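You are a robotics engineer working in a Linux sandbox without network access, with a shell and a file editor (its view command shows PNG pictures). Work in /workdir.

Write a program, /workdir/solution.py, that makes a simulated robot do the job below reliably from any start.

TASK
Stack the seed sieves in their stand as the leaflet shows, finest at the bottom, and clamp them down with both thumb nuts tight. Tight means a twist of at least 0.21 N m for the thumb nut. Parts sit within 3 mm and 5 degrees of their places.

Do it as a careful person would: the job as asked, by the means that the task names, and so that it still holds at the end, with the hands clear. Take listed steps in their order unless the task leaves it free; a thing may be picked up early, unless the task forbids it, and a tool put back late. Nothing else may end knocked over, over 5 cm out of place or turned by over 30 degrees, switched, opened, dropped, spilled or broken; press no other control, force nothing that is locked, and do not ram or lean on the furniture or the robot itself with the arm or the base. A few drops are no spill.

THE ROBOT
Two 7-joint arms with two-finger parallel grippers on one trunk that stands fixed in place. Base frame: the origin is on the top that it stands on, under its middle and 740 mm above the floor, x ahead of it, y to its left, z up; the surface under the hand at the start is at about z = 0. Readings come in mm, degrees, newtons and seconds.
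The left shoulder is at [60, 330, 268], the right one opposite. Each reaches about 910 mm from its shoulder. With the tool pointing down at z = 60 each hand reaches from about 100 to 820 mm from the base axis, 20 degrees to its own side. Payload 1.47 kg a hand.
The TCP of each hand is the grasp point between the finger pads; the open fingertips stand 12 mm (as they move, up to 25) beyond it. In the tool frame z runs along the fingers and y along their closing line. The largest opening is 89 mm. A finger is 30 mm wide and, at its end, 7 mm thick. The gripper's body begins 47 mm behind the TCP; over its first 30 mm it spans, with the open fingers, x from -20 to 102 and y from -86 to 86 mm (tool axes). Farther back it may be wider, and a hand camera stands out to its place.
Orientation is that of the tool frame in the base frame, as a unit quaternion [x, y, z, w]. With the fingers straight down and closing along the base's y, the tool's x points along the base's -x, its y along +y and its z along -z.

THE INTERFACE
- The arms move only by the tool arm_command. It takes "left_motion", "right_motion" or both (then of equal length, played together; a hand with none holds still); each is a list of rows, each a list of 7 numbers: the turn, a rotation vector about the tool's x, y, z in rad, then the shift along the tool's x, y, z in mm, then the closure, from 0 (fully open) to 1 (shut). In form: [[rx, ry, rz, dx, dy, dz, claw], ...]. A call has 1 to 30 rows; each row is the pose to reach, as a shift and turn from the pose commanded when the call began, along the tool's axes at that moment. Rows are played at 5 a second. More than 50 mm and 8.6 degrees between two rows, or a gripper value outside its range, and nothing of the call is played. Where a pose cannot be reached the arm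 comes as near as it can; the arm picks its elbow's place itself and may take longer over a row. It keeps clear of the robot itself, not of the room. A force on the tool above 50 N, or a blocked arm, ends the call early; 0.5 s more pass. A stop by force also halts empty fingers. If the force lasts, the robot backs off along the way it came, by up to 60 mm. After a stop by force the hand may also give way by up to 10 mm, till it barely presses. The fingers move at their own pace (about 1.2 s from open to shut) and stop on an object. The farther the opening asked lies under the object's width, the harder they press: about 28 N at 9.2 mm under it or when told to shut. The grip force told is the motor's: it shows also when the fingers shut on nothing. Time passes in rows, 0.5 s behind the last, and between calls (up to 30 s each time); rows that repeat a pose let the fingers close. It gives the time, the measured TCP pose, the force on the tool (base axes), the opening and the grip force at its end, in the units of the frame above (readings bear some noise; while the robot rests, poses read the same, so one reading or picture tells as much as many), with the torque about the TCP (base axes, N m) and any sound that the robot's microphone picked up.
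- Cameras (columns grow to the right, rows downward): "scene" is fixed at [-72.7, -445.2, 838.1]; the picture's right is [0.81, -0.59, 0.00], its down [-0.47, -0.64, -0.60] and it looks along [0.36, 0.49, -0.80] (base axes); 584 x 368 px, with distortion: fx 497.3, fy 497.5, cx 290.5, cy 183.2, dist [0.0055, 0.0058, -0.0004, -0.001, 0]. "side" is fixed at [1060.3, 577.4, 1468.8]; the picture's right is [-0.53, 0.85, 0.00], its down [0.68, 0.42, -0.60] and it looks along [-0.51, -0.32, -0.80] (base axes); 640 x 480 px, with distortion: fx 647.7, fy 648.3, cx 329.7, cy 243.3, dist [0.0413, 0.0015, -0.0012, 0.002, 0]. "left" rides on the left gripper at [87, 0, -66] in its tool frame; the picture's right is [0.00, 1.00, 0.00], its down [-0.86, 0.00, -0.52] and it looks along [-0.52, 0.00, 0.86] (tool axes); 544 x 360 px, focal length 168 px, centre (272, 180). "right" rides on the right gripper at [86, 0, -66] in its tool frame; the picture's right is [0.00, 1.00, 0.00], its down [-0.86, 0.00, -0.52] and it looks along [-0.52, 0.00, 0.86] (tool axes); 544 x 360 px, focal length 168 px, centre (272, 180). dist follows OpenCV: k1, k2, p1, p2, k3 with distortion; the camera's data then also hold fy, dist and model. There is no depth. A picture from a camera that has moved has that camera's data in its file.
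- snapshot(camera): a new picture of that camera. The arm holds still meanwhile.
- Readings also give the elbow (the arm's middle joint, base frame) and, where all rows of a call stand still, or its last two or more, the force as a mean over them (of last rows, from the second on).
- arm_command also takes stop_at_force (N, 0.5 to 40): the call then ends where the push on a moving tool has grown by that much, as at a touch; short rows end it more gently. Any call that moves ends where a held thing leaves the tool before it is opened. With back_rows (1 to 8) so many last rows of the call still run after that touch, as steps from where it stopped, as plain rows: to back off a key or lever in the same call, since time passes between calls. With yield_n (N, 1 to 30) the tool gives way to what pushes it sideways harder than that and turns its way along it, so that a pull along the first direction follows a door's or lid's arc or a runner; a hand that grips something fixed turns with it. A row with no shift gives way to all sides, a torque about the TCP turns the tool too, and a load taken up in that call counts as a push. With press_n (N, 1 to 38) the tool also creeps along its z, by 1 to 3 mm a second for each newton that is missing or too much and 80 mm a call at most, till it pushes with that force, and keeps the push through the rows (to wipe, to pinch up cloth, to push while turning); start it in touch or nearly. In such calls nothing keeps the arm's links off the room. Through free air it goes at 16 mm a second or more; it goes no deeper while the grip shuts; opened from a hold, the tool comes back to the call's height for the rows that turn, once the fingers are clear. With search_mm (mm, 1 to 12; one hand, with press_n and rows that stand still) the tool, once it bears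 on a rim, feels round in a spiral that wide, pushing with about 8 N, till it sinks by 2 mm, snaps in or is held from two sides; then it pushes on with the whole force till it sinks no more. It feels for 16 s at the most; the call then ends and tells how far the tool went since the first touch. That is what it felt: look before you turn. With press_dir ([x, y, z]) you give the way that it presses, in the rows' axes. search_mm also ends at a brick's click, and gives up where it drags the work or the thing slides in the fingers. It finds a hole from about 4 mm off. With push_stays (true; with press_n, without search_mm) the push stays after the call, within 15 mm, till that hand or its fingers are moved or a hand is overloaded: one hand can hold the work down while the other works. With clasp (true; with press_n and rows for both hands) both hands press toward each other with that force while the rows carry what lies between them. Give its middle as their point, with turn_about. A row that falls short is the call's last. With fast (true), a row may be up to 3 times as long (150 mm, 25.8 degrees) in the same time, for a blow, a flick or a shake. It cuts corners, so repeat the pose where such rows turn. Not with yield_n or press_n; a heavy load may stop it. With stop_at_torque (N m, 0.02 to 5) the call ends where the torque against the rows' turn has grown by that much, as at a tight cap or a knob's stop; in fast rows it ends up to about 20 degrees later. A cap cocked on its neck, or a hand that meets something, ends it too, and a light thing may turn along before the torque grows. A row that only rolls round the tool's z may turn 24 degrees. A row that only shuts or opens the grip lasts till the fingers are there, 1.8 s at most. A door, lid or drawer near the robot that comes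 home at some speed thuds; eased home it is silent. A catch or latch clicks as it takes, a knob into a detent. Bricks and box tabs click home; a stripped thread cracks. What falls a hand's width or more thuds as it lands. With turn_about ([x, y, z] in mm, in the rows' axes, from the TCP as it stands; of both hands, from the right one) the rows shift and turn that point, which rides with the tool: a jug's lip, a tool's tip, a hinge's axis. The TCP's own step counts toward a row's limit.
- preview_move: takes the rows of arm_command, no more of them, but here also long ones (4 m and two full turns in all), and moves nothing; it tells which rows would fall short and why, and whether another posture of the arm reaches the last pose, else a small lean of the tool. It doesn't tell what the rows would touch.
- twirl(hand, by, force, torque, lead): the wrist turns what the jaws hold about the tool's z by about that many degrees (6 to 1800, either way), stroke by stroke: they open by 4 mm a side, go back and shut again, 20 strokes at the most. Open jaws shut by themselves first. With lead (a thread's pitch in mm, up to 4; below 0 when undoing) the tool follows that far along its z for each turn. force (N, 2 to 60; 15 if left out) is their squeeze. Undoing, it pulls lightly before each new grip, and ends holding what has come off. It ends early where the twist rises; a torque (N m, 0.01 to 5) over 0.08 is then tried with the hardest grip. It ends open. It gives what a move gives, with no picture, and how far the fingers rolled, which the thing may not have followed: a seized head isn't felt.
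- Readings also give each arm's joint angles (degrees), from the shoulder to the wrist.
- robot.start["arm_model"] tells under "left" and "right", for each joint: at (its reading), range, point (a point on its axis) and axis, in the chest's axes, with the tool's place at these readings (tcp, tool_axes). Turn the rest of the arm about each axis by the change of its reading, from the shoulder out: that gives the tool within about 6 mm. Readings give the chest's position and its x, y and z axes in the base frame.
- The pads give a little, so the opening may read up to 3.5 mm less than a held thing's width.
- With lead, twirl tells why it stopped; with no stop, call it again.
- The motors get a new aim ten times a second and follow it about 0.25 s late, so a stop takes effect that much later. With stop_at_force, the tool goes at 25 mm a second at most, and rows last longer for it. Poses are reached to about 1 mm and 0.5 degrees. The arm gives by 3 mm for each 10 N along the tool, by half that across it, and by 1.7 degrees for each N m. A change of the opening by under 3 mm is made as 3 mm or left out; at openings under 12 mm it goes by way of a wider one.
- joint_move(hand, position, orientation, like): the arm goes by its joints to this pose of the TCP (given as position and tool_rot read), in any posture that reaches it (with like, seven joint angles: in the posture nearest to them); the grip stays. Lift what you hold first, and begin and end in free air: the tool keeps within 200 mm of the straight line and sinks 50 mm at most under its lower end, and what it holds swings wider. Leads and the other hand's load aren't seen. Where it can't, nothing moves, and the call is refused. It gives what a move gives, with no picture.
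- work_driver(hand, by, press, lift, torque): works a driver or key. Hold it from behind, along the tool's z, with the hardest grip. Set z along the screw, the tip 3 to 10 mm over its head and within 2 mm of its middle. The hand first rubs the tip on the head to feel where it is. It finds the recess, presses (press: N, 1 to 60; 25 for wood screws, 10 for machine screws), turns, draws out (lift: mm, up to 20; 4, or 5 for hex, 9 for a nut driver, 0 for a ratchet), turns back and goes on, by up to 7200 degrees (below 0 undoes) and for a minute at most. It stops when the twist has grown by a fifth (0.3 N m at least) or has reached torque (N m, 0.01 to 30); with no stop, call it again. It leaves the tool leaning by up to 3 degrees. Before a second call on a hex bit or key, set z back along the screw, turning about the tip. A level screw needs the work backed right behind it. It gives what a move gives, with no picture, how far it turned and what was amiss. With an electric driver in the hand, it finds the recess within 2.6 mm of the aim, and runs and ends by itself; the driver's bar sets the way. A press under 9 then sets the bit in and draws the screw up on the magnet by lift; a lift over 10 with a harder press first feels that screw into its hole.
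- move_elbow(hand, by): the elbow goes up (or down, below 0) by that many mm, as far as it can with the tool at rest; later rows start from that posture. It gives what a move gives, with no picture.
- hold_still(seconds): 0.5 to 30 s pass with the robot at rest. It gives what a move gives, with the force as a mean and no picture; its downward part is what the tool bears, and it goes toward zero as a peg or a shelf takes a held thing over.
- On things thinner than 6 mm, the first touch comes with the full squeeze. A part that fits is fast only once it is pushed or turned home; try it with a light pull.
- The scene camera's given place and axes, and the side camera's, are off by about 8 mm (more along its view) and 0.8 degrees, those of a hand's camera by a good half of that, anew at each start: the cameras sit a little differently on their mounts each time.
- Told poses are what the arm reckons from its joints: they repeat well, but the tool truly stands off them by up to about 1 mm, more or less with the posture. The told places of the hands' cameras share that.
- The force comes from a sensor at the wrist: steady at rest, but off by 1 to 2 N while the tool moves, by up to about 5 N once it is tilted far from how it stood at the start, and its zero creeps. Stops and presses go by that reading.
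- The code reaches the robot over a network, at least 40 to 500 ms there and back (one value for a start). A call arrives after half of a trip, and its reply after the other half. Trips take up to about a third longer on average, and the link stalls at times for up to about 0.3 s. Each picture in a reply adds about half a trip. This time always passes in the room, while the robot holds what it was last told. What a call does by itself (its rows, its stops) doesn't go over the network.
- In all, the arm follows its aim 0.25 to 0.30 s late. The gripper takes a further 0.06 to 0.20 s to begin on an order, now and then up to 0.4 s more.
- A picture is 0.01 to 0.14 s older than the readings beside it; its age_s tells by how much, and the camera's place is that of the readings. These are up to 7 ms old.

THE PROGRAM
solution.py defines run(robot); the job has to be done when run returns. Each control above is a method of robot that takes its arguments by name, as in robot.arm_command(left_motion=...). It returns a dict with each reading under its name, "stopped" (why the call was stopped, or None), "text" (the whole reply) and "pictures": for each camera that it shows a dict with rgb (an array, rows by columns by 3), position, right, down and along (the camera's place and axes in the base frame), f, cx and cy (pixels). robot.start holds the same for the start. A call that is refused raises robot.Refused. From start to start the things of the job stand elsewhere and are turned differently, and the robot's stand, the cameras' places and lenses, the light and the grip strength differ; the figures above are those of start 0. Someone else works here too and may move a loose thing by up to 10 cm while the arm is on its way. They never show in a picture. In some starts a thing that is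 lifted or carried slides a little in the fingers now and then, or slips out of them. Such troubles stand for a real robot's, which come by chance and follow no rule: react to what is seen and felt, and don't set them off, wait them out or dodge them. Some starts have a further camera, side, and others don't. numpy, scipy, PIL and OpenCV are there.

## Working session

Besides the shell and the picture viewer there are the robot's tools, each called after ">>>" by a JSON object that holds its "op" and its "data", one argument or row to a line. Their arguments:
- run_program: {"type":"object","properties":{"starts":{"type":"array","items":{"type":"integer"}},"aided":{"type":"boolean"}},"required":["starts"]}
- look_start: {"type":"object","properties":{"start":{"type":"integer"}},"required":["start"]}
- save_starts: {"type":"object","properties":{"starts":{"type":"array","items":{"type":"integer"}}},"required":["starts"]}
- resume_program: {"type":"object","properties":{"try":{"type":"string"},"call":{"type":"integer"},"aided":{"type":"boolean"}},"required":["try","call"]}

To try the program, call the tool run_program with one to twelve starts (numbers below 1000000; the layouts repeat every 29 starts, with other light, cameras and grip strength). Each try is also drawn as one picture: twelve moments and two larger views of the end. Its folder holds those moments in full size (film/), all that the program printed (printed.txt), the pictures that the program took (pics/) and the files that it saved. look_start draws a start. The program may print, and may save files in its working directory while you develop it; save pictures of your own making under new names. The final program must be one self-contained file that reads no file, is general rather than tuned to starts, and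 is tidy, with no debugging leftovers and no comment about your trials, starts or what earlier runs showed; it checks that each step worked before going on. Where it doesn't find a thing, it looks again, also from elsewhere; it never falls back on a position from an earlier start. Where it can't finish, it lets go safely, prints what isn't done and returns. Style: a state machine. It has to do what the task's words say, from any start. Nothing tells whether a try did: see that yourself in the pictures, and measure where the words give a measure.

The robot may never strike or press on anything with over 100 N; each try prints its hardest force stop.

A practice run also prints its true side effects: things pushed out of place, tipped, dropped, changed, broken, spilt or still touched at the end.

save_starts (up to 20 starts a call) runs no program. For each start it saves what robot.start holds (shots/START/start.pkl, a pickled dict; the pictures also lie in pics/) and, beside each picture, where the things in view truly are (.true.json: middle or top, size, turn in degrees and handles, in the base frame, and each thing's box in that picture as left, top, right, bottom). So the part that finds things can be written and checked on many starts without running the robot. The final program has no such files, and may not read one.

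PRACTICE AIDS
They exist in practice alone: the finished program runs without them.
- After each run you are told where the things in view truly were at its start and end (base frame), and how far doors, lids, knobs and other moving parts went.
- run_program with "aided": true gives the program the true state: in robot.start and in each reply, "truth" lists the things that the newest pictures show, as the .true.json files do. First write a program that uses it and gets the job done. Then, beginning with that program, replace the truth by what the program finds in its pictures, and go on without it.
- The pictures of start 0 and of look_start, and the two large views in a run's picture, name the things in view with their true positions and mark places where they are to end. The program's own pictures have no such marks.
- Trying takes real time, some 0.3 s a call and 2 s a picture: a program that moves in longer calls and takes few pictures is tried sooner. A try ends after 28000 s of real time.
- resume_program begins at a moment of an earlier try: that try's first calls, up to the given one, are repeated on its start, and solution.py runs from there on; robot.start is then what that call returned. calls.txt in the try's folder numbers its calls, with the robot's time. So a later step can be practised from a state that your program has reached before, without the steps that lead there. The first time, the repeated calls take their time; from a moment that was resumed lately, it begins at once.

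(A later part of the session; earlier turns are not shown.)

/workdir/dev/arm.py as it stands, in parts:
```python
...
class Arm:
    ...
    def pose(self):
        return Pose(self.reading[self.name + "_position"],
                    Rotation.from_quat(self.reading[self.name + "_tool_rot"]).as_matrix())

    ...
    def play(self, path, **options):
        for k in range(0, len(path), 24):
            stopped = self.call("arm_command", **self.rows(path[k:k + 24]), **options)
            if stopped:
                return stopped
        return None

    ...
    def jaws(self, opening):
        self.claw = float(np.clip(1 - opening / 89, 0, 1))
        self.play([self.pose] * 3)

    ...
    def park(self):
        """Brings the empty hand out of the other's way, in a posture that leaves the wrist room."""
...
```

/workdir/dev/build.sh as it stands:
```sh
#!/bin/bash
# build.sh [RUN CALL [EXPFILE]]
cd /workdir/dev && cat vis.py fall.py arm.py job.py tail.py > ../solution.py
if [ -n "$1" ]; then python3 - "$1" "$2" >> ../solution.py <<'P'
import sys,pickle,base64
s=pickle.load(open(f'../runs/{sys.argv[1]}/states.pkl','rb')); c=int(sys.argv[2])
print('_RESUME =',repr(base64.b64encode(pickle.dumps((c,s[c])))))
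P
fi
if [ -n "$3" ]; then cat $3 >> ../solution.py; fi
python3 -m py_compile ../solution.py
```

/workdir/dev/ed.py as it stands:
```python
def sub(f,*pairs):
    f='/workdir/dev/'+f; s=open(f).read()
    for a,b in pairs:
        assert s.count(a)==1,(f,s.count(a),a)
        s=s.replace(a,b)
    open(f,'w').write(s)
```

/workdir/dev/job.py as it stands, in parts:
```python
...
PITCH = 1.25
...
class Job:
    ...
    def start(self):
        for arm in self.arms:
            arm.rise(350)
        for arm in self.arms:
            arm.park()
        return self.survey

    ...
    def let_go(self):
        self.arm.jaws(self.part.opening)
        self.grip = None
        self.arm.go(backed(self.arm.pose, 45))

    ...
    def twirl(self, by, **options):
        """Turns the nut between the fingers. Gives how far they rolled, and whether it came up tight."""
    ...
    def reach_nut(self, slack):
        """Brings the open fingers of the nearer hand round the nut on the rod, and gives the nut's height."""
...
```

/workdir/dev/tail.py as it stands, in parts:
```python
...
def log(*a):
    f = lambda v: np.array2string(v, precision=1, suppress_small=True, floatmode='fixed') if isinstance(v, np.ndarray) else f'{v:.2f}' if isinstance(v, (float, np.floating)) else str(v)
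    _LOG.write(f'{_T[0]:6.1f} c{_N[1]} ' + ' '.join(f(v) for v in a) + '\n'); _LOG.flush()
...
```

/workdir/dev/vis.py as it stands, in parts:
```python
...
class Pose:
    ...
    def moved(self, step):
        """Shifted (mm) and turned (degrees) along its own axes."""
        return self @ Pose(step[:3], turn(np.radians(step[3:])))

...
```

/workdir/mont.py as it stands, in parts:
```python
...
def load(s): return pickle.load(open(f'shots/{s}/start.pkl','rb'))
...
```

>>> {"op": "run_program", "data": {
  "starts": [29,30,31,32,33,34,35,36,37,38,39,40]
}}

```text
start 29: the program ran to its end; ended at 1043 s after 466 calls; force stops 0; side effects: none; picture: runs/030_start29/film.png
truly, at the start (base frame, mm): catch pan middle [223.0, -302.0, 18.0], turned 163.0 degrees; blue seed sieve middle [220.0, 357.0, 18.0], turned -31.0 degrees; green seed sieve middle [411.0, -99.0, 18.0], turned -44.0 degrees; yellow seed sieve middle [446.0, 312.0, 18.0], turned 69.0 degrees; red seed sieve middle [272.0, -130.0, 18.0], turned -56.0 degrees; sieve lid middle [143.0, 189.0, 18.0], turned 20.0 degrees; clamp bar middle [381.0, 50.0, 7.0], turned -84.0 degrees; thumb nut middle [55.0, -126.0, 12.0], turned 141.0 degrees; thumb nut middle [359.0, 356.0, 12.0], turned -163.0 degrees; sieve stand middle [270.0, 50.0, 100.0], turned -90.0 degrees; seed sieve leaflet middle [604.0, 22.0, 133.0], turned -94.0 degrees
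truly, at the end (base frame, mm): catch pan middle [271.0, 53.0, 34.0], turned -120.0 degrees; blue seed sieve middle [272.0, 53.0, 64.0], turned -41.0 degrees; green seed sieve middle [272.0, 52.0, 94.0], turned 13.0 degrees; yellow seed sieve middle [272.0, 53.0, 123.0], turned 42.0 degrees; red seed sieve middle [272.0, 53.0, 153.0], turned -4.0 degrees; sieve lid middle [271.0, 53.0, 183.0], turned 83.0 degrees; clamp bar middle [271.0, 53.0, 182.0], turned -89.0 degrees; thumb nut middle [272.0, -4.0, 201.0], turned 17.0 degrees; thumb nut middle [270.0, 110.0, 201.0], turned -80.0 degrees
tighten (nut): the nut is not seen on its rod
The sieves are stacked and both nuts are tight.
END 9 1042

start 30: the program ran to its end; ended at 872 s after 441 calls; force stops 0; side effects: none; picture: runs/030_start30/film.png
truly, at the start (base frame, mm): catch pan middle [339.0, -347.0, 18.0], turned 89.0 degrees; blue seed sieve middle [233.0, 282.0, 18.0], turned 46.0 degrees; green seed sieve middle [357.0, -150.0, 18.0], turned 79.0 degrees; yellow seed sieve middle [426.0, 235.0, 18.0], turned -20.0 degrees; red seed sieve middle [106.0, -84.0, 18.0], turned 44.0 degrees; sieve lid middle [454.0, 69.0, 18.0], turned 177.0 degrees; clamp bar middle [125.0, 100.0, 7.0], turned 145.0 degrees; thumb nut middle [81.0, -220.0, 12.0], turned 147.0 degrees; thumb nut middle [343.0, 400.0, 12.0], turned 41.0 degrees; sieve stand middle [320.0, 50.0, 100.0], turned -90.0 degrees; seed sieve leaflet middle [632.0, 18.0, 133.0], turned -96.0 degrees
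truly, at the end (base frame, mm): catch pan middle [320.0, 50.0, 34.0], turned 122.0 degrees; blue seed sieve middle [320.0, 50.0, 64.0], turned 22.0 degrees; green seed sieve middle [320.0, 51.0, 94.0], turned 77.0 degrees; yellow seed sieve middle [320.0, 51.0, 124.0], turned -35.0 degrees; red seed sieve middle [321.0, 50.0, 153.0], turned -5.0 degrees; sieve lid middle [320.0, 50.0, 183.0], turned -175.0 degrees; clamp bar middle [320.0, 50.0, 182.0], turned 90.0 degrees; thumb nut middle [320.0, -7.0, 201.0], turned 131.0 degrees; thumb nut middle [320.0, 107.0, 201.0], turned 6.0 degrees
The sieves are stacked and both nuts are tight.
END 9 872

start 31: the program ran to its end; ended at 1184 s after 493 calls; force stops 0; side effects: none; picture: runs/030_start31/film.png
truly, at the start (base frame, mm): catch pan middle [444.0, -311.0, 18.0], turned -126.0 degrees; blue seed sieve middle [325.0, 195.0, 18.0], turned -172.0 degrees; green seed sieve middle [411.0, -166.0, 18.0], turned 72.0 degrees; yellow seed sieve middle [539.0, 134.0, 18.0], turned -95.0 degrees; red seed sieve middle [225.0, -198.0, 18.0], turned 79.0 degrees; sieve lid middle [523.0, -51.0, 18.0], turned -164.0 degrees; clamp bar middle [188.0, 135.0, 7.0], turned -128.0 degrees; thumb nut middle [120.0, -204.0, 12.0], turned 167.0 degrees; thumb nut middle [428.0, 259.0, 12.0], turned 176.0 degrees; sieve stand middle [370.0, 0.0, 100.0], turned -90.0 degrees; seed sieve leaflet middle [711.0, 40.0, 133.0], turned -92.0 degrees
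truly, at the end (base frame, mm): catch pan middle [370.0, 0.0, 34.0], turned -78.0 degrees; blue seed sieve middle [371.0, 0.0, 64.0], turned -170.0 degrees; green seed sieve middle [371.0, 0.0, 94.0], turned -149.0 degrees; yellow seed sieve middle [371.0, 0.0, 124.0], turned -102.0 degrees; red seed sieve middle [371.0, 1.0, 153.0], turned 68.0 degrees; sieve lid middle [370.0, 1.0, 183.0], turned -166.0 degrees; clamp bar middle [370.0, 0.0, 182.0], turned -90.0 degrees; thumb nut middle [370.0, -57.0, 201.0], turned 168.0 degrees; thumb nut middle [370.0, 57.0, 201.0], turned 178.0 degrees
take (pan): stopped in row 5 (right hand): the held thing left the tool; the commanded pose is now the measured one
take (pan): stopped in row 8 (right hand): the held thing left the tool; the commanded pose is now the measured one
The sieves are stacked and both nuts are tight.
END 9 1184

start 32: the program ran to its end; ended at 2396 s after 648 calls; force stops 0; side effects: none; picture: runs/030_start32/film.png
truly, at the start (base frame, mm): catch pan middle [220.0, -173.0, 18.0], turned -81.0 degrees; blue seed sieve middle [290.0, 356.0, 18.0], turned -2.0 degrees; green seed sieve middle [517.0, -107.0, 18.0], turned 88.0 degrees; yellow seed sieve middle [539.0, 47.0, 18.0], turned -118.0 degrees; red seed sieve middle [347.0, -154.0, 18.0], turned -15.0 degrees; sieve lid middle [207.0, 193.0, 18.0], turned 57.0 degrees; clamp bar middle [204.0, -17.0, 7.0], turned 102.0 degrees; thumb nut middle [443.0, -265.0, 12.0], turned 162.0 degrees; thumb nut middle [525.0, 213.0, 12.0], turned 62.0 degrees; sieve stand middle [370.0, 0.0, 100.0], turned -90.0 degrees; seed sieve leaflet middle [717.0, 27.0, 133.0], turned -92.0 degrees
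truly, at the end (base frame, mm): catch pan middle [371.0, 1.0, 34.0], turned -100.0 degrees; blue seed sieve middle [372.0, 1.0, 64.0], turned -42.0 degrees; green seed sieve middle [371.0, 1.0, 93.0], turned 85.0 degrees; yellow seed sieve middle [371.0, 0.0, 123.0], turned -122.0 degrees; red seed sieve middle [371.0, -1.0, 153.0], turned -16.0 degrees; sieve lid middle [371.0, -1.0, 183.0], turned 62.0 degrees; clamp bar middle [371.0, 1.0, 182.0], turned 85.0 degrees; thumb nut middle [365.0, -56.0, 201.0], turned 122.0 degrees; thumb nut middle [375.0, 58.0, 201.0], turned 124.0 degrees
tighten (nut): the nut is not seen on its rod
The sieves are stacked and both nuts are tight.
END 9 2396

start 33: the program ran to its end; ended at 990 s after 338 calls; force stops 0; side effects: none; picture: runs/030_start33/film.png
truly, at the start (base frame, mm): catch pan middle [481.0, -235.0, 18.0], turned 176.0 degrees; blue seed sieve middle [304.0, 309.0, 18.0], turned -78.0 degrees; green seed sieve middle [418.0, -73.0, 18.0], turned -104.0 degrees; yellow seed sieve middle [417.0, 251.0, 18.0], turned -90.0 degrees; red seed sieve middle [193.0, -100.0, 18.0], turned 89.0 degrees; sieve lid middle [481.0, 382.0, 18.0], turned -148.0 degrees; clamp bar middle [203.0, 119.0, 7.0], turned -178.0 degrees; thumb nut middle [394.0, -155.0, 12.0], turned 81.0 degrees; thumb nut middle [513.0, 288.0, 12.0], turned -75.0 degrees; sieve stand middle [370.0, 100.0, 100.0], turned -90.0 degrees; seed sieve leaflet middle [674.0, 207.0, 133.0], turned -83.0 degrees
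truly, at the end (base frame, mm): catch pan middle [369.0, 100.0, 34.0], turned -169.0 degrees; blue seed sieve middle [370.0, 100.0, 64.0], turned -100.0 degrees; green seed sieve middle [370.0, 100.0, 94.0], turned -114.0 degrees; yellow seed sieve middle [370.0, 100.0, 123.0], turned -95.0 degrees; red seed sieve middle [370.0, 100.0, 153.0], turned 56.0 degrees; sieve lid middle [369.0, 100.0, 183.0], turned -171.0 degrees; clamp bar middle [369.0, 100.0, 182.0], turned 89.0 degrees; thumb nut middle [368.0, 43.0, 201.0], turned 105.0 degrees; thumb nut middle [370.0, 157.0, 201.0], turned 27.0 degrees
The sieves are stacked and both nuts are tight.
END 9 990

start 34: the program ran to its end; ended at 1102 s after 496 calls; force stops 0; side effects: none; picture: runs/030_start34/film.png
truly, at the start (base frame, mm): catch pan middle [519.0, -193.0, 18.0], turned 135.0 degrees; blue seed sieve middle [333.0, 423.0, 18.0], turned -87.0 degrees; green seed sieve middle [431.0, -69.0, 18.0], turned 21.0 degrees; yellow seed sieve middle [381.0, 253.0, 18.0], turned -112.0 degrees; red seed sieve middle [230.0, -32.0, 18.0], turned -26.0 degrees; sieve lid middle [182.0, 236.0, 18.0], turned 3.0 degrees; clamp bar middle [207.0, 95.0, 7.0], turned -39.0 degrees; thumb nut middle [348.0, -280.0, 12.0], turned 56.0 degrees; thumb nut middle [270.0, 275.0, 12.0], turned -111.0 degrees; sieve stand middle [370.0, 100.0, 100.0], turned -90.0 degrees; seed sieve leaflet middle [608.0, 157.0, 133.0], turned -88.0 degrees
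truly, at the end (base frame, mm): catch pan middle [370.0, 99.0, 34.0], turned 140.0 degrees; blue seed sieve middle [370.0, 99.0, 64.0], turned -137.0 degrees; green seed sieve middle [371.0, 100.0, 94.0], turned 13.0 degrees; yellow seed sieve middle [370.0, 99.0, 124.0], turned -117.0 degrees; red seed sieve middle [370.0, 100.0, 154.0], turned -58.0 degrees; sieve lid middle [370.0, 100.0, 183.0], turned 43.0 degrees; clamp bar middle [370.0, 100.0, 182.0], turned -90.0 degrees; thumb nut middle [370.0, 43.0, 201.0], turned -145.0 degrees; thumb nut middle [370.0, 157.0, 201.0], turned -152.0 degrees
take (pan): stopped in row 7 (right hand): the held thing left the tool; the commanded pose is now the measured one
take (pan): stopped in row 5 (right hand): the held thing left the tool; the commanded pose is now the measured one
The sieves are stacked and both nuts are tight.
END 9 1101

start 35: the program ran to its end; ended at 1044 s after 424 calls; force stops 0; side effects: none; picture: runs/030_start35/film.png
truly, at the start (base frame, mm): catch pan middle [173.0, -406.0, 18.0], turned 103.0 degrees; blue seed sieve middle [294.0, 171.0, 18.0], turned 98.0 degrees; green seed sieve middle [425.0, -260.0, 18.0], turned 15.0 degrees; yellow seed sieve middle [438.0, 133.0, 18.0], turned 49.0 degrees; red seed sieve middle [148.0, -197.0, 18.0], turned -130.0 degrees; sieve lid middle [163.0, 18.0, 18.0], turned 96.0 degrees; clamp bar middle [480.0, -120.0, 7.0], turned -63.0 degrees; thumb nut middle [351.0, -357.0, 12.0], turned 98.0 degrees; thumb nut middle [359.0, 323.0, 12.0], turned 88.0 degrees; sieve stand middle [320.0, -50.0, 100.0], turned -90.0 degrees; seed sieve leaflet middle [639.0, -4.0, 133.0], turned -90.0 degrees
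truly, at the end (base frame, mm): catch pan middle [320.0, -51.0, 34.0], turned 149.0 degrees; blue seed sieve middle [320.0, -50.0, 64.0], turned 106.0 degrees; green seed sieve middle [320.0, -50.0, 94.0], turned 31.0 degrees; yellow seed sieve middle [320.0, -49.0, 124.0], turned 51.0 degrees; red seed sieve middle [320.0, -50.0, 153.0], turned 176.0 degrees; sieve lid middle [320.0, -51.0, 183.0], turned 140.0 degrees; clamp bar middle [320.0, -51.0, 182.0], turned -90.0 degrees; thumb nut middle [319.0, -107.0, 201.0], turned 85.0 degrees; thumb nut middle [320.0, 7.0, 201.0], turned 177.0 degrees
The sieves are stacked and both nuts are tight.
END 9 1043

start 36: the program ran to its end; ended at 841 s after 341 calls; force stops 0; side effects: none; picture: runs/030_start36/film.png
truly, at the start (base frame, mm): catch pan middle [248.0, -401.0, 18.0], turned 104.0 degrees; blue seed sieve middle [350.0, 265.0, 18.0], turned 90.0 degrees; green seed sieve middle [454.0, -202.0, 18.0], turned 104.0 degrees; yellow seed sieve middle [396.0, 120.0, 18.0], turned 138.0 degrees; red seed sieve middle [340.0, -216.0, 18.0], turned 87.0 degrees; sieve lid middle [260.0, 107.0, 18.0], turned 101.0 degrees; clamp bar middle [183.0, -117.0, 7.0], turned 85.0 degrees; thumb nut middle [308.0, -306.0, 12.0], turned 105.0 degrees; thumb nut middle [424.0, 216.0, 12.0], turned 85.0 degrees; sieve stand middle [370.0, -50.0, 100.0], turned -90.0 degrees; seed sieve leaflet middle [625.0, -148.0, 133.0], turned -93.0 degrees
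truly, at the end (base frame, mm): catch pan middle [370.0, -50.0, 34.0], turned 149.0 degrees; blue seed sieve middle [371.0, -50.0, 64.0], turned 75.0 degrees; green seed sieve middle [371.0, -50.0, 94.0], turned 115.0 degrees; yellow seed sieve middle [371.0, -49.0, 124.0], turned 141.0 degrees; red seed sieve middle [371.0, -49.0, 153.0], turned 91.0 degrees; sieve lid middle [371.0, -50.0, 183.0], turned 121.0 degrees; clamp bar middle [370.0, -49.0, 182.0], turned 90.0 degrees; thumb nut middle [370.0, -107.0, 201.0], turned 72.0 degrees; thumb nut middle [370.0, 7.0, 201.0], turned -169.0 degrees
The sieves are stacked and both nuts are tight.
END 9 841

start 37: the program ran to its end; ended at 947 s after 401 calls; force stops 0; side effects: none; picture: runs/030_start37/film.png
truly, at the start (base frame, mm): catch pan middle [424.0, -334.0, 18.0], turned -118.0 degrees; blue seed sieve middle [156.0, 194.0, 18.0], turned -15.0 degrees; green seed sieve middle [413.0, -161.0, 18.0], turned 35.0 degrees; yellow seed sieve middle [466.0, 189.0, 18.0], turned 58.0 degrees; red seed sieve middle [291.0, -244.0, 18.0], turned -64.0 degrees; sieve lid middle [340.0, 161.0, 18.0], turned 77.0 degrees; clamp bar middle [137.0, -19.0, 7.0], turned -107.0 degrees; thumb nut middle [274.0, -365.0, 12.0], turned 71.0 degrees; thumb nut middle [323.0, 332.0, 12.0], turned -59.0 degrees; sieve stand middle [370.0, 0.0, 100.0], turned -90.0 degrees; seed sieve leaflet middle [668.0, -18.0, 133.0], turned -84.0 degrees
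truly, at the end (base frame, mm): catch pan middle [371.0, 0.0, 34.0], turned -90.0 degrees; blue seed sieve middle [370.0, 0.0, 64.0], turned 37.0 degrees; green seed sieve middle [370.0, 0.0, 94.0], turned 38.0 degrees; yellow seed sieve middle [370.0, 1.0, 123.0], turned 47.0 degrees; red seed sieve middle [371.0, 0.0, 153.0], turned -54.0 degrees; sieve lid middle [370.0, 0.0, 183.0], turned 65.0 degrees; clamp bar middle [370.0, 0.0, 182.0], turned -90.0 degrees; thumb nut middle [370.0, -57.0, 201.0], turned 173.0 degrees; thumb nut middle [370.0, 57.0, 201.0], turned -95.0 degrees
The sieves are stacked and both nuts are tight.
END 9 947

start 38: the program ran to its end; ended at 844 s after 394 calls; force stops 0; side effects: none; picture: runs/030_start38/film.png
truly, at the start (base frame, mm): catch pan middle [422.0, -267.0, 18.0], turned 17.0 degrees; blue seed sieve middle [305.0, 375.0, 18.0], turned -152.0 degrees; green seed sieve middle [387.0, -125.0, 18.0], turned -55.0 degrees; yellow seed sieve middle [460.0, 155.0, 18.0], turned -2.0 degrees; red seed sieve middle [238.0, -165.0, 18.0], turned -19.0 degrees; sieve lid middle [232.0, 215.0, 18.0], turned 64.0 degrees; clamp bar middle [212.0, 48.0, 7.0], turned -84.0 degrees; thumb nut middle [132.0, -197.0, 12.0], turned 135.0 degrees; thumb nut middle [400.0, 288.0, 12.0], turned 40.0 degrees; sieve stand middle [320.0, 50.0, 100.0], turned -90.0 degrees; seed sieve leaflet middle [644.0, -27.0, 133.0], turned -92.0 degrees
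truly, at the end (base frame, mm): catch pan middle [320.0, 50.0, 34.0], turned 33.0 degrees; blue seed sieve middle [320.0, 50.0, 64.0], turned 168.0 degrees; green seed sieve middle [320.0, 50.0, 94.0], turned -51.0 degrees; yellow seed sieve middle [320.0, 51.0, 124.0], turned -7.0 degrees; red seed sieve middle [320.0, 51.0, 153.0], turned -33.0 degrees; sieve lid middle [320.0, 51.0, 183.0], turned 72.0 degrees; clamp bar middle [319.0, 50.0, 182.0], turned -90.0 degrees; thumb nut middle [320.0, -7.0, 201.0], turned 139.0 degrees; thumb nut middle [320.0, 107.0, 201.0], turned 30.0 degrees
The sieves are stacked and both nuts are tight.
END 9 844

start 39: the program ran to its end; ended at 843 s after 366 calls; force stops 0; side effects: none; picture: runs/030_start39/film.png
truly, at the start (base frame, mm): catch pan middle [470.0, -423.0, 18.0], turned -128.0 degrees; blue seed sieve middle [216.0, 193.0, 18.0], turned -15.0 degrees; green seed sieve middle [357.0, -258.0, 18.0], turned -8.0 degrees; yellow seed sieve middle [470.0, 110.0, 18.0], turned -71.0 degrees; red seed sieve middle [134.0, -141.0, 18.0], turned -90.0 degrees; sieve lid middle [137.0, 73.0, 18.0], turned -114.0 degrees; clamp bar middle [502.0, -178.0, 7.0], turned 90.0 degrees; thumb nut middle [232.0, -238.0, 12.0], turned -41.0 degrees; thumb nut middle [397.0, 276.0, 12.0], turned 15.0 degrees; sieve stand middle [370.0, -50.0, 100.0], turned -90.0 degrees; seed sieve leaflet middle [688.0, -103.0, 133.0], turned -98.0 degrees
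truly, at the end (base frame, mm): catch pan middle [370.0, -51.0, 34.0], turned -88.0 degrees; blue seed sieve middle [370.0, -50.0, 64.0], turned -1.0 degrees; green seed sieve middle [369.0, -51.0, 94.0], turned 12.0 degrees; yellow seed sieve middle [369.0, -51.0, 123.0], turned -79.0 degrees; red seed sieve middle [369.0, -51.0, 153.0], turned -129.0 degrees; sieve lid middle [369.0, -50.0, 183.0], turned -69.0 degrees; clamp bar middle [370.0, -50.0, 182.0], turned 90.0 degrees; thumb nut middle [370.0, -107.0, 201.0], turned 15.0 degrees; thumb nut middle [370.0, 7.0, 201.0], turned 2.0 degrees
The sieves are stacked and both nuts are tight.
END 9 842

start 40: the program ran to its end; ended at 1174 s after 581 calls; force stops 0; side effects: none; picture: runs/030_start40/film.png
truly, at the start (base frame, mm): catch pan middle [434.0, -341.0, 18.0], turned -47.0 degrees; blue seed sieve middle [316.0, 223.0, 18.0], turned -98.0 degrees; green seed sieve middle [440.0, -210.0, 18.0], turned -129.0 degrees; yellow seed sieve middle [436.0, 156.0, 18.0], turned 158.0 degrees; red seed sieve middle [293.0, -211.0, 18.0], turned -129.0 degrees; sieve lid middle [116.0, -141.0, 18.0], turned -97.0 degrees; clamp bar middle [169.0, 135.0, 7.0], turned 174.0 degrees; thumb nut middle [71.0, -224.0, 12.0], turned 114.0 degrees; thumb nut middle [484.0, 343.0, 12.0], turned 9.0 degrees; sieve stand middle [320.0, 0.0, 100.0], turned -90.0 degrees; seed sieve leaflet middle [647.0, -112.0, 133.0], turned -82.0 degrees
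truly, at the end (base frame, mm): catch pan middle [320.0, 0.0, 34.0], turned -23.0 degrees; blue seed sieve middle [320.0, 1.0, 64.0], turned -149.0 degrees; green seed sieve middle [319.0, 0.0, 94.0], turned -120.0 degrees; yellow seed sieve middle [319.0, 0.0, 123.0], turned 153.0 degrees; red seed sieve middle [320.0, 1.0, 153.0], turned -133.0 degrees; sieve lid middle [320.0, 2.0, 183.0], turned -142.0 degrees; clamp bar middle [319.0, 0.0, 182.0], turned 90.0 degrees; thumb nut middle [320.0, -57.0, 201.0], turned 102.0 degrees; thumb nut middle [320.0, 57.0, 201.0], turned -19.0 degrees
carry (blue): stopped in row 9 (left hand): the held thing left the tool; the commanded pose is now the measured one
move_aside (blue): row 1 steps farther than a row can; nothing moved
move_aside (blue): row 1 steps farther than a row can; nothing moved
move_aside (blue): row 1 steps farther than a row can; nothing moved
move_aside (blue): row 1 steps farther than a row can; nothing moved
move_aside (blue): row 1 steps farther than a row can; nothing moved
move_aside (blue): stopped in row 4 (right hand): the held thing left the tool; the commanded pose is now the measured one
The sieves are stacked and both nuts are tight.
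END 9 1173
```

```bash
cd /workdir/dev; for s in 29 32; do echo "=== $s"; awk '/== carry nut/{f=1} f' ../runs/030_start$s/log.txt | grep -v "found\|snap\|== choose\|held\|seen \|== approach\|== take\|grip" | sed 's/  */ /g' | cut -c1-165 | head -62; done
```

```text
=== 29
 534.7 c357 == carry nut
 548.6 c363 stand [269.8 50.2 0.0] -89.59 1.00
 550.4 c364 == seat nut
 555.8 c368 seat nut True [ 0.2 0.1 197.1] [-0.4, -0.2, -0.3]
 560.2 c370 pull True [0.0 0.0 0.0]
 561.5 c371 == run_down nut
 623.9 c372 ! twirl fingers rolled: 900.0 | strokes: 6
 687.7 c373 ! twirl fingers rolled: 900.0 | strokes: 6
 690.8 c376 nut [ 0.2 -0.2 189.8] 0.77
 695.5 c379 grasp nut left [ 4.8 302.2 30.0 28.8 0.0 -0.0]
 711.9 c390 == carry nut
 723.0 c395 stand [270.1 50.0 0.0] -90.57 1.00
 724.9 c396 == seat nut
 732.0 c401 seat nut True [ 0.0 -0.6 196.7] [-0.3, 0.0, 0.1]
 736.4 c403 pull True [0.0 0.0 0.0]
 737.7 c404 == run_down nut
 803.1 c405 ! twirl fingers rolled: 900.0 | strokes: 7
 869.1 c406 ! twirl fingers rolled: 900.0 | strokes: 7
 872.1 c409 nut [ -1.0 -1.3 191.9] 0.61
 877.0 c411 == tighten 
 882.3 c413 nut [ -2.7 2.1 189.1] 0.96
 913.5 c416 ! twirl fingers rolled: 262.0 | strokes: 4 | stopped: the twist at the wrist rose to the torque asked for
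 916.7 c419 nut [ -1.9 -0.2 185.4] 0.43
 920.2 c421 == tighten 
 923.7 c423 nut [ -2.7 -0.9 188.8] 0.84
 945.3 c426 ! twirl fingers rolled: 157.0 | strokes: 3 | stopped: the twist at the wrist rose to the torque asked for
 948.4 c429 nut [ -0.3 0.3 192.1] 0.70
 952.8 c431 == tighten 
 958.1 c433 nut [ -3.5 1.8 188.9] 0.93
 974.5 c436 ! twirl fingers rolled: 1.0 | strokes: 2 | stopped: the twist at the wrist rose to the torque asked for
 977.5 c439 nut [ -0.9 1.5 186.2] 0.32
 977.5 c439 == recover 
 983.5 c442 == survey 
1007.9 c454 spots [321.0 -27.0] [297.0 147.0] [333.0 81.0]
1014.0 c456 == tighten 
1019.3 c458 nut [ -0.3 0.7 189.1] 0.91
1035.3 c461 ! twirl fingers rolled: 0.0 | strokes: 2 | stopped: the twist at the wrist rose to the torque asked for
1038.6 c464 nut [ -0.1 0.3 189.3] 0.91
1038.6 c464 == finish 
=== 32
 423.4 c237 == carry nut
 435.6 c242 stand [369.3 0.2 0.0] -89.82 1.00
 437.8 c243 == seat nut
 444.0 c247 seat nut True [ -0.1 0.3 197.2] [0.1, -0.5, 0.4]
 448.8 c249 pull True [0.0 0.0 0.0]
 450.2 c250 == run_down nut
 516.0 c251 ! twirl fingers rolled: 900.0 | strokes: 7
 580.8 c252 ! twirl fingers rolled: 900.0 | strokes: 7
 584.1 c255 nut [ 0.1 0.1 190.3] 0.79
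 589.1 c258 grasp nut left [-14.1 479.4 30.0 27.9 0.0 -0.0]
 611.0 c271 == carry nut
 622.5 c276 stand [369.6 -0.2 0.0] -90.30 1.00
 624.7 c277 == seat nut
 632.7 c282 seat nut True [ -0.2 0.2 197.2] [-0.5, 0.0, -0.3]
 637.5 c284 pull True [0.0 0.0 0.0]
 639.0 c285 == run_down nut
 703.1 c286 ! twirl fingers rolled: 900.0 | strokes: 6
 767.3 c287 ! twirl fingers rolled: 900.0 | strokes: 6
 770.7 c290 nut [ 0.0 -0.0 190.5] 0.93
 775.6 c292 == tighten 
 781.1 c294 nut [ -0.9 0.0 190.5] 0.95
 805.8 c297 ! twirl fingers rolled: 300.0 | strokes: 3
 809.1 c300 nut [ -0.2 0.2 188.2] 0.96
 814.0 c302 == tighten 
 818.1 c304 nut [ -0.9 0.3 191.2] 0.80
 854.2 c307 ! twirl fingers rolled: 300.0 | strokes: 4
 857.8 c310 nut [ -0.0 0.2 189.8] 0.88
 862.7 c312 == tighten 
 869.0 c314 nut [ -0.8 -0.1 190.3] 0.95
 916.8 c317 ! twirl fingers rolled: 300.0 | strokes: 6
 920.3 c320 nut [ -0.1 0.2 189.6] 0.79
 925.0 c322 == tighten 
 929.8 c324 nut [ -1.0 0.8 190.9] 0.77
 965.1 c327 ! twirl fingers rolled: 300.0 | strokes: 4
 968.8 c330 nut [ -0.2 0.6 189.7] 0.88
 972.8 c332 == tighten 
 978.2 c334 nut [ -0.7 -0.5 190.1] 0.95
1009.2 c337 ! twirl fingers rolled: 123.0 | strokes: 4 | stopped: the twist at the wrist rose to the torque asked for
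1012.5 c340 nut [ -0.3 -0.2 189.0] 0.91
1017.4 c342 == tighten 
1021.5 c344 nut [ -1.4 1.2 191.0] 0.79
1055.7 c347 ! twirl fingers rolled: 300.0 | strokes: 4
1059.0 c350 nut [ -0.3 0.6 189.8] 0.91
1063.8 c352 == tighten 
1070.1 c354 nut [ -1.1 -0.8 190.0] 0.95
1106.1 c357 ! twirl fingers rolled: 300.0 | strokes: 4
1109.7 c360 nut [ -0.5 0.1 190.3] 0.93
1114.6 c362 == tighten 
1119.5 c364 nut [ -1.5 1.1 190.7] 0.80
1163.5 c367 ! twirl fingers rolled: 253.0 | strokes: 5 | stopped: the twist at the wrist rose to the torque asked for
1166.9 c370 nut [ -0.4 0.7 189.6] 0.89
1171.0 c372 == tighten 
1177.2 c374 nut [ -0.6 -0.9 189.8] 0.95
1211.2 c377 ! twirl fingers rolled: 300.0 | strokes: 4
1214.6 c380 nut [ -0.6 -0.0 190.5] 0.95
1219.6 c382 == tighten 
1223.8 c384 nut [ -1.3 1.4 190.7] 0.77
1252.8 c387 ! twirl fingers rolled: 59.0 | strokes: 4 | stopped: the twist at the wrist rose to the torque asked for
1256.2 c390 nut [ -0.5 0.2 188.9] 0.98
1260.2 c392 == tighten 
1266.5 c394 nut [ -1.0 -1.2 190.0] 0.93
1300.8 c397 ! twirl fingers rolled: 300.0 | strokes: 4
```

```bash
cd /workdir/dev; awk '/== carry blue/{f=1} /== choose green/{f=0} f' ../runs/030_start40/log.txt | grep -v "found\|snap\|== choose\|seen \|spots" | sed 's/  */ /g' | cut -c1-150 | head -60
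```

```text
 133.2 c76 == carry blue
 135.9 c77 ! arm_command heard: thud | stopped in row 9 (left hand): the held thing left the tool; the commanded pose is now the measured one
 135.9 c77 TROUBLE stopped in row 9 (left hand): the held thing left the tool; the commanded pose is now the measured one
 135.9 c77 == recover blue
 141.5 c80 == survey blue
 234.3 c122 == inspect blue
 258.7 c138 lying [203.4 151.3 26.6] [ -9.1 -97.4 -20.8] 0.26 [0.0 9.0]
 263.7 c140 == inspect blue
 285.2 c156 lying [319.4 -6.8 49.4] [ 1.7 22.0 97.5] 0.83 [50.0 24.1]
 291.2 c159 grasp blue right [-51.7 419.2 79.6 15.1 -0.0 -4.1]
 291.2 c159 == approach blue
 303.2 c166 == take blue
 305.4 c167 == move_aside blue
 311.3 c170 set down 12.35 None 12 250 0 77.20
 315.2 c172 ! arm_command right hand out of reach, approached as far as the arm can: row 5 (row 5: the arm would meet the robot's body; short by 4.0 m
 315.2 c173 !! refused arm_command row 1 steps farther than a row can; nothing moved
 315.2 c173 TROUBLE row 1 steps farther than a row can; nothing moved
 315.2 c173 == recover blue
 317.2 c174 == move_aside blue
 320.9 c177 set down 12.35 None 12 250 0 77.20
 324.5 c179 ! arm_command right hand out of reach, approached as far as the arm can: row 4 (row 4: the arm would meet the robot's body; short by 5.0 m
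 324.5 c180 !! refused arm_command row 1 steps farther than a row can; nothing moved
 324.5 c180 TROUBLE row 1 steps farther than a row can; nothing moved
 324.5 c180 == recover blue
 326.3 c181 == move_aside blue
 330.0 c184 set down 12.35 None 12 250 0 77.20
 333.5 c186 ! arm_command right hand out of reach, approached as far as the arm can: row 4 (row 4: the arm would meet the robot's body; short by 3.0 m
 333.5 c187 !! refused arm_command row 1 steps farther than a row can; nothing moved
 333.5 c187 TROUBLE row 1 steps farther than a row can; nothing moved
 333.5 c187 == recover blue
 335.4 c188 == move_aside blue
 339.1 c191 set down 12.35 None 12 250 0 77.20
 342.6 c193 ! arm_command right hand out of reach, approached as far as the arm can: row 4 (row 4: the arm would meet the robot's body; short by 4.0 m
 342.6 c194 !! refused arm_command row 1 steps farther than a row can; nothing moved
 342.6 c194 TROUBLE row 1 steps farther than a row can; nothing moved
 342.6 c194 == recover blue
 344.5 c195 == move_aside blue
 348.2 c198 set down 12.35 None 12 250 0 77.20
 351.8 c200 ! arm_command right hand out of reach, approached as far as the arm can: row 4 (row 4: the arm would meet the robot's body; short by 3.0 m
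 351.8 c201 !! refused arm_command row 1 steps farther than a row can; nothing moved
 351.8 c201 TROUBLE row 1 steps farther than a row can; nothing moved
 351.8 c201 == recover blue
 353.6 c202 == move_aside blue
 357.4 c205 ! arm_command heard: thud | stopped in row 4 (right hand): the held thing left the tool; the commanded pose is now the measured one
 357.4 c205 TROUBLE stopped in row 4 (right hand): the held thing left the tool; the commanded pose is now the measured one
 357.4 c205 == recover blue
 362.2 c208 == survey blue
 392.0 c222 == inspect blue
 424.1 c242 lying [ 330.1 -386.8 0.6] [ -0.1 -0.2 100.0] 1.00 [50.0 26.0]
 429.5 c245 grasp blue right [ 11.9 276.0 28.0 29.9 0.0 -0.0]
 429.5 c245 == approach blue
 439.8 c252 == take blue
 441.7 c254 grip [-0.3 0.0 28.6] 78.00
 444.2 c256 held [ 0.5 0.0 -0.1] 0.22 0.98 77.20
 444.2 c256 == carry blue
 448.1 c258 held [0.3 0.0 0.2] 0.55 0.99 77.20
 448.1 c258 stand [320.3 -0.0 0.0] -90.19 0.96
 449.7 c259 == seat blue
 451.6 c261 held [ 0.7 -0.1 -0.2] 0.21 0.88 77.20
 457.1 c264 seat blue True [-0.5 0.3 46.2] [-0.3, -0.1, 0.7]
```

```bash
cd /workdir/dev; ls ../runs/030_start32 | grep -v snap_; awk '/c397 /{f=1} f' ../runs/030_start32/log.txt | grep "twirl\|TROUBLE\|finish" | sed 's/  */ /g; s/fingers rolled//; s/stopped: the twist at the wrist rose to the//' | cut -c1-110; for s in 30 31 33 34 35 36 37 38 39 40; do echo -n "$s: "; awk '/== tighten/{f=1} f' ../runs/030_start$s/log.txt | grep twirl | sed 's/.*rolled: //; s/ | strokes: /\//; s/ | stopped: the twist.*/T/; s/ | stopped: it turns.*about /S/; s/ N m//' | tr '\n' ' '; python3 - $s <<'E'
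import pickle,sys
s=pickle.load(open(f'../runs/030_start{sys.argv[1]}/states.pkl','rb'))
print({a['name']:a['reading'][a['name']+'_grip_force'] for c in s if s[c][0]=='run_down' for a in s[c][2] if a['reading'][a['name']+'_grip_force']>3})
E
done; python3 - <<'E'
import pickle,sys
for n in (29,32):
  s=pickle.load(open(f'../runs/030_start{n}/states.pkl','rb'))
  print(n,{a['name']:a['reading'][a['name']+'_grip_force'] for c in s if s[c][0]=='run_down' for a in s[c][2] if a['reading'][a['name']+'_grip_force']>3})
E
```

```text
calls.txt
film
film.png
log.txt
pics
printed.txt
solution.py
states.pkl
1300.8 c397 ! twirl : 300.0 | strokes: 4
1349.2 c408 ! twirl : 300.0 | strokes: 4
1399.4 c418 ! twirl : 300.0 | strokes: 4
1446.2 c428 ! twirl : 300.0 | strokes: 4
1495.3 c440 ! twirl : 129.0 | strokes: 4 |  torque asked for
1547.7 c452 ! twirl : 300.0 | strokes: 4
1600.7 c462 ! twirl : 300.0 | strokes: 5
1632.6 c472 ! twirl : 9.0 | strokes: 2 |  torque asked for
1674.8 c483 ! twirl : 300.0 | strokes: 3
1727.4 c495 ! twirl : 300.0 | strokes: 4
1769.8 c506 ! twirl : 300.0 | strokes: 3
1819.7 c516 ! twirl : 300.0 | strokes: 5
1863.3 c526 ! twirl : 300.0 | strokes: 3
1866.7 c529 TROUBLE the nut is not seen on its rod
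1941.6 c552 ! twirl : 300.0 | strokes: 3
2003.2 c562 ! twirl : 253.0 | strokes: 6 |  torque asked for
2052.0 c572 ! twirl : 276.0 | strokes: 4 |  torque asked for
2115.5 c582 ! twirl : 253.0 | strokes: 6 |  torque asked for
2157.5 c592 ! twirl : 300.0 | strokes: 3
2204.8 c602 ! twirl : 300.0 | strokes: 4
2246.9 c613 ! twirl : 300.0 | strokes: 3
2304.8 c623 ! twirl : 300.0 | strokes: 5
2357.1 c633 ! twirl : 267.0 | strokes: 4 |  torque asked for
2387.6 c643 ! twirl : 9.0 | strokes: 2 |  torque asked for
2391.4 c646 == finish 
30: 262.0/4T 154.0/3T 1.0/2T {'left': 27.6, 'right': 27.4}
31: 210.0/3S0.31 207.0/3T 9.0/2T {'left': 27.9, 'right': 28.1}
33: 210.0/3S0.20 253.0/5T 31.0/2T 254.0/6T 1.0/2T {'left': 20.3, 'right': 19.9}
34: 259.0/4T 300.0/3 1.0/2T 137.0/3S0.27 1.0/2T {'left': 27.9, 'right': 27.9}
35: 239.0/3S0.30 112.0/3S0.28 21.0/2T {'right': 27.2, 'left': 28.2}
36: 280.0/4T 171.0/3T 1.0/2T {'right': 27.7, 'left': 28.1}
37: 280.0/4T 280.0/4T 51.0/2T 1.0/2T {'left': 23.1, 'right': 23.4}
38: 220.0/3S0.27 188.0/3T 1.0/2T {'left': 28.0, 'right': 27.8}
39: 225.0/3T 170.0/3T 1.0/2T {'left': 27.5, 'right': 27.9}
40: 300.0/3 109.0/3S0.30 0.0/2T {'left': 28.0, 'right': 28.3}
29 {'right': 27.7, 'left': 27.6}
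32 {'right': 19.2, 'left': 19.7}
```

```bash
cd /workdir/dev; cat > exp_t.py <<'E'
def _truth(job):
    r = job.robot.r.snapshot(camera=job.arm.name); p = job.arm.pose.p
    n = min([t for t in r['truth'] if 'nut' in t['name']], key=lambda t: np.linalg.norm(t['centre'] - p))
    return n['yaw'], [(t['centre'][:2], t['yaw']) for t in r['truth'] if 'bar' in t['name']]
def _EXP(job):
    for n in range(6):
        job.reach_nut((2, 2, 2)); arm = job.arm
        t0 = np.array(arm.reading[arm.name + '_torque']); f0 = np.array(arm.reading[arm.name + '_ft_force'])
        arm.jaws(0); start = arm.pose; out = []
        log('NUT', n, arm.name, arm.opening, _truth(job), np.array(arm.reading[arm.name + '_ft_force']) - f0)
        for a in range(12, 181, 12):
            arm.play([start.moved([0, 0, PITCH * a / 360, 0, 0, a])] * 2)
            t = np.array(arm.reading[arm.name + '_torque']) - t0; f = np.array(arm.reading[arm.name + '_ft_force']) - f0
            out.append(f"{a}:{t[2]:.2f}/{np.hypot(*f[:2]):.0f}/{arm.opening:.1f}" + (f"<{_truth(job)[0]:.0f}>" if a % 36 == 0 else ''))
        log(' '.join(out), _truth(job))
        job.let_go(); job.rods.reverse()
        for a in job.arms: a.park()
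E
./build.sh 030_start32 292 exp_t.py
```

```text
(no output)
```

>>> {"op": "resume_program", "data": {
  "try": "030_start32",
  "call": 292,
  "aided": true
}}

```text
start 32: the program ran to its end; ended at 808 s after 25 calls; force stops 0; side effects: sieve nut0 is still touched; picture: runs/031_start32/film.png
truly, at the start (base frame, mm): catch pan middle [220.0, -173.0, 18.0], turned -81.0 degrees; blue seed sieve middle [290.0, 356.0, 18.0], turned -2.0 degrees; green seed sieve middle [517.0, -107.0, 18.0], turned 88.0 degrees; yellow seed sieve middle [539.0, 47.0, 18.0], turned -118.0 degrees; red seed sieve middle [347.0, -154.0, 18.0], turned -15.0 degrees; sieve lid middle [207.0, 193.0, 18.0], turned 57.0 degrees; clamp bar middle [204.0, -17.0, 7.0], turned 102.0 degrees; thumb nut middle [443.0, -265.0, 12.0], turned 162.0 degrees; thumb nut middle [525.0, 213.0, 12.0], turned 62.0 degrees; sieve stand middle [370.0, 0.0, 100.0], turned -90.0 degrees; seed sieve leaflet middle [717.0, 27.0, 133.0], turned -92.0 degrees
truly, at the end (base frame, mm): catch pan middle [370.0, 0.0, 34.0], turned -95.0 degrees; blue seed sieve middle [371.0, -1.0, 64.0], turned -37.0 degrees; green seed sieve middle [370.0, -1.0, 94.0], turned 90.0 degrees; yellow seed sieve middle [370.0, -1.0, 124.0], turned -117.0 degrees; red seed sieve middle [370.0, -2.0, 154.0], turned -11.0 degrees; sieve lid middle [371.0, -2.0, 183.0], turned 67.0 degrees; clamp bar middle [370.0, -1.0, 183.0], turned 90.0 degrees; thumb nut middle [369.0, -57.0, 201.0], turned -95.0 degrees; thumb nut middle [370.0, 57.0, 202.0], turned -18.0 degrees; sieve stand middle [370.0, 0.0, 100.0], turned -90.0 degrees; seed sieve leaflet middle [717.0, 27.0, 133.0], turned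 -92.0 degrees
EXC 9 ^
Refused: row 1 steps farther than a row can; nothing moved
```

```bash
cd /workdir/dev; grep -v snap ../runs/031_start32/log.txt | cut -c1-420
```

```text
 781.1 c294   nut [ -1.0   0.2 190.6] 0.95
 787.5 c297 NUT 0 right 32.00 (62.0, [([370.0, 0.0], 90.0)]) [1.1 0.6 0.2]
 807.9 c312    !! refused arm_command row 1 steps farther than a row can; nothing moved
 807.9 c312 Traceback (most recent call last):
  File "solution.py", line 1429, in run
    _EXP(job) if _EXP else job.run(state)
    ~~~~^^^^^
  File "solution.py", line 1451, in _EXP
    arm.play([start.moved([0, 0, PITCH * a / 360, 0, 0, a])] * 2)
    ~~~~~~~~^^^^^^^^^^^^^^^^^^^^^^^^^^^^^^^^^^^^^^^^^^^^^^^^^^^^^
  File "solution.py", line 498, in play
    stopped = self.call("arm_command", **self.rows(path[k:k + 24]), **options)
  File "solution.py", line 493, in call
    self.reading = getattr(self.robot, control)(**arguments)
                   ~~~~~~~~~~~~~~~~~~~~~~~~~~~~^^^^^^^^^^^^^
  File "solution.py", line 1371, in call
    r = fn(**kw)
           ~~~~~~~~~~~~^^
Refused: row 1 steps farther than a row can; nothing moved
```

```bash
cd /workdir/dev; python3 - <<'E'
from ed import sub
sub('exp_t.py',('arm.play([start.moved([0, 0, PITCH * a / 360, 0, 0, a])] * 2)','arm.play([arm.pose.moved([0, 0, PITCH * 12 / 360, 0, 0, 12])] * 2)'),('range(12, 181, 12)','range(12, 157, 12)'))
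E
./build.sh 030_start32 292 exp_t.py
```

```text
(no output)
```

>>> {"op": "resume_program", "data": {
  "try": "030_start32",
  "call": 292,
  "aided": true
}}

```text
start 32: the program ran to its end; ended at 1014 s after 171 calls; force stops 0; side effects: none; picture: runs/032_start32/film.png
truly, at the start (base frame, mm): catch pan middle [220.0, -173.0, 18.0], turned -81.0 degrees; blue seed sieve middle [290.0, 356.0, 18.0], turned -2.0 degrees; green seed sieve middle [517.0, -107.0, 18.0], turned 88.0 degrees; yellow seed sieve middle [539.0, 47.0, 18.0], turned -118.0 degrees; red seed sieve middle [347.0, -154.0, 18.0], turned -15.0 degrees; sieve lid middle [207.0, 193.0, 18.0], turned 57.0 degrees; clamp bar middle [204.0, -17.0, 7.0], turned 102.0 degrees; thumb nut middle [443.0, -265.0, 12.0], turned 162.0 degrees; thumb nut middle [525.0, 213.0, 12.0], turned 62.0 degrees; sieve stand middle [370.0, 0.0, 100.0], turned -90.0 degrees; seed sieve leaflet middle [717.0, 27.0, 133.0], turned -92.0 degrees
truly, at the end (base frame, mm): catch pan middle [371.0, 0.0, 34.0], turned -95.0 degrees; blue seed sieve middle [371.0, 0.0, 63.0], turned -37.0 degrees; green seed sieve middle [371.0, 0.0, 93.0], turned 90.0 degrees; yellow seed sieve middle [371.0, -1.0, 123.0], turned -117.0 degrees; red seed sieve middle [371.0, -2.0, 153.0], turned -11.0 degrees; sieve lid middle [371.0, -2.0, 183.0], turned 66.0 degrees; clamp bar middle [371.0, 0.0, 182.0], turned 90.0 degrees; thumb nut middle [370.0, -57.0, 201.0], turned 133.0 degrees; thumb nut middle [370.0, 57.0, 201.0], turned 97.0 degrees
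END 9 1014
```

```bash
cd /workdir/dev; grep -v snap ../runs/032_start32/log.txt | cut -c1-420
```

```text
 781.1 c294   nut [ -0.9   0.2 190.5] 0.95
 787.5 c297 NUT 0 right 32.00 (62.0, [([370.0, 0.0], 90.0)]) [-1.2 -1.1  0.4]
 806.7 c310 12:-0.02/0/32.0 24:0.01/0/32.0 36:-0.03/0/32.0<26> 48:-0.03/0/32.0 60:0.03/0/32.0 72:-0.03/0/32.0<-10> 84:-0.03/1/32.0 96:-0.02/0/32.0 108:0.00/0/32.0<-46> 120:0.04/3/32.0 132:0.05/3/32.0 144:0.05/4/32.0<-82> 156:0.05/3/32.0 (-94.0, [([371.0, -1.0], 90.0)])
 818.8 c316   nut [ -1.0   0.4 191.2] 0.84
 827.0 c320 NUT 1 left 30.70 (-18.0, [([371.0, -1.0], 90.0)]) [-1.3  1.1  0.1]
 846.2 c333 12:-0.02/1/30.7 24:0.00/0/30.7 36:-0.01/1/30.7<-53> 48:0.02/0/30.7 60:-0.01/0/30.7 72:0.05/3/30.7<-90> 84:0.05/3/30.7 96:0.04/3/30.7 108:0.04/3/30.7<-125> 120:0.06/3/30.7 132:0.09/3/30.7 144:0.07/3/30.7<-161> 156:0.07/3/30.7 (-173.0, [([371.0, 0.0], 90.0)])
 860.5 c339   nut [ -0.8   0.1 190.1] 0.95
 866.9 c342 NUT 2 right 31.70 (-94.0, [([371.0, 0.0], 90.0)]) [ 0.0 -0.1 -0.1]
 886.1 c355 12:0.06/0/31.7 24:0.06/0/31.7 36:0.10/1/31.7<-130> 48:0.06/1/31.7 60:0.09/0/31.7 72:0.13/0/31.7<-166> 84:0.12/3/31.7 96:0.15/0/32.0 108:0.16/1/32.0<160> 120:0.07/3/31.7 132:0.26/1/30.7 144:0.26/0/30.7<144> 156:0.30/1/31.4 (134.0, [([371.0, -1.0], 90.0)])
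 899.2 c361   nut [ -0.9   0.4 190.8] 0.80
 905.6 c364 NUT 3 left 31.70 (-173.0, [([371.0, -1.0], 90.0)]) [-0.5 -0.1 -0.1]
 924.9 c377 12:0.20/0/30.7 24:0.13/1/30.7 36:0.22/1/30.7<158> 48:0.27/1/30.7 60:0.13/2/30.7 72:0.38/3/31.4<123> 84:0.28/3/31.4 96:0.17/3/32.0 108:0.04/4/31.4<112> 120:0.26/4/31.4 132:0.15/3/32.0 144:0.01/1/31.4<107> 156:0.21/2/31.7 (106.0, [([371.0, 0.0], 90.0)])
 938.3 c383   nut [ -0.9  -0.1 189.9] 0.95
 944.7 c386 NUT 4 right 31.40 (134.0, [([371.0, 0.0], 90.0)]) [-0.5 -0.3 -0.2]
 963.7 c399 12:0.20/2/31.7 24:0.04/0/31.7 36:0.23/0/31.4<134> 48:0.15/3/32.0 60:0.00/3/31.4 72:0.23/3/31.7<134> 84:0.12/4/31.7 96:0.16/3/31.4 108:0.17/3/32.0<134> 120:-0.05/3/31.4 132:0.16/3/31.7 144:0.10/3/31.7<134> 156:0.21/3/31.4 (133.0, [([371.0, 0.0], 90.0)])
 976.9 c405   nut [ -1.4   0.6 190.8] 0.79
 987.0 c410 NUT 5 left 31.40 (106.0, [([371.0, 0.0], 90.0)]) [0.5 0.1 0.5]
1006.0 c423 12:0.12/3/32.0 24:0.00/2/31.4 36:0.29/4/31.4<100> 48:0.10/3/32.0 60:-0.04/4/31.4 72:0.22/3/31.7<99> 84:0.10/3/31.7 96:0.27/4/31.4 108:0.19/3/32.0<97> 120:0.02/2/31.7 132:0.21/2/31.7 144:0.10/1/32.0<97> 156:0.09/0/30.7 (97.0, [([371.0, 0.0], 90.0)])
```

```bash
cd /workdir/dev; cat > exp_t.py <<'E'
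def _truth(job):
    r = job.robot.r.snapshot(camera=job.arm.name); p = job.arm.pose.p
    n = min([t for t in r['truth'] if 'nut' in t['name']], key=lambda t: np.linalg.norm(t['centre'] - p))
    return n['centre'], n['yaw'], [(t['centre'][:2], t['yaw'], t['tilt']) for t in r['truth'] if 'bar' in t['name']]
def _probe(job):
    job.reach_nut((2, 2, 2)); arm = job.arm
    t0 = np.array(arm.reading[arm.name + '_torque']); arm.jaws(0); out = []
    for a in range(3, 46, 3):
        arm.play([arm.pose.moved([0, 0, 0, 0, 0, 3])] * 2)
        out.append(f"{arm.reading[arm.name + '_torque'][2] - t0[2]:.2f}<{_truth(job)[1]:.0f}>")
    log('probe', ' '.join(out)); job.let_go(); job.rods.reverse()
    for a in job.arms: a.park()
def _EXP(job):
    for n in range(8):
        job.reach_nut((2, 2, 2)); arm = job.arm
        a = _truth(job); r = job.twirl(300, torque=0.29, force=60); log('NUT', n, arm.name, r, a, _truth(job))
        job.let_go(); job.rods.reverse()
        for a in job.arms: a.park()
        if n == 3: _probe(job); _probe(job)
E
./build.sh 030_start32 292 exp_t.py
```

```text
(no output)
```

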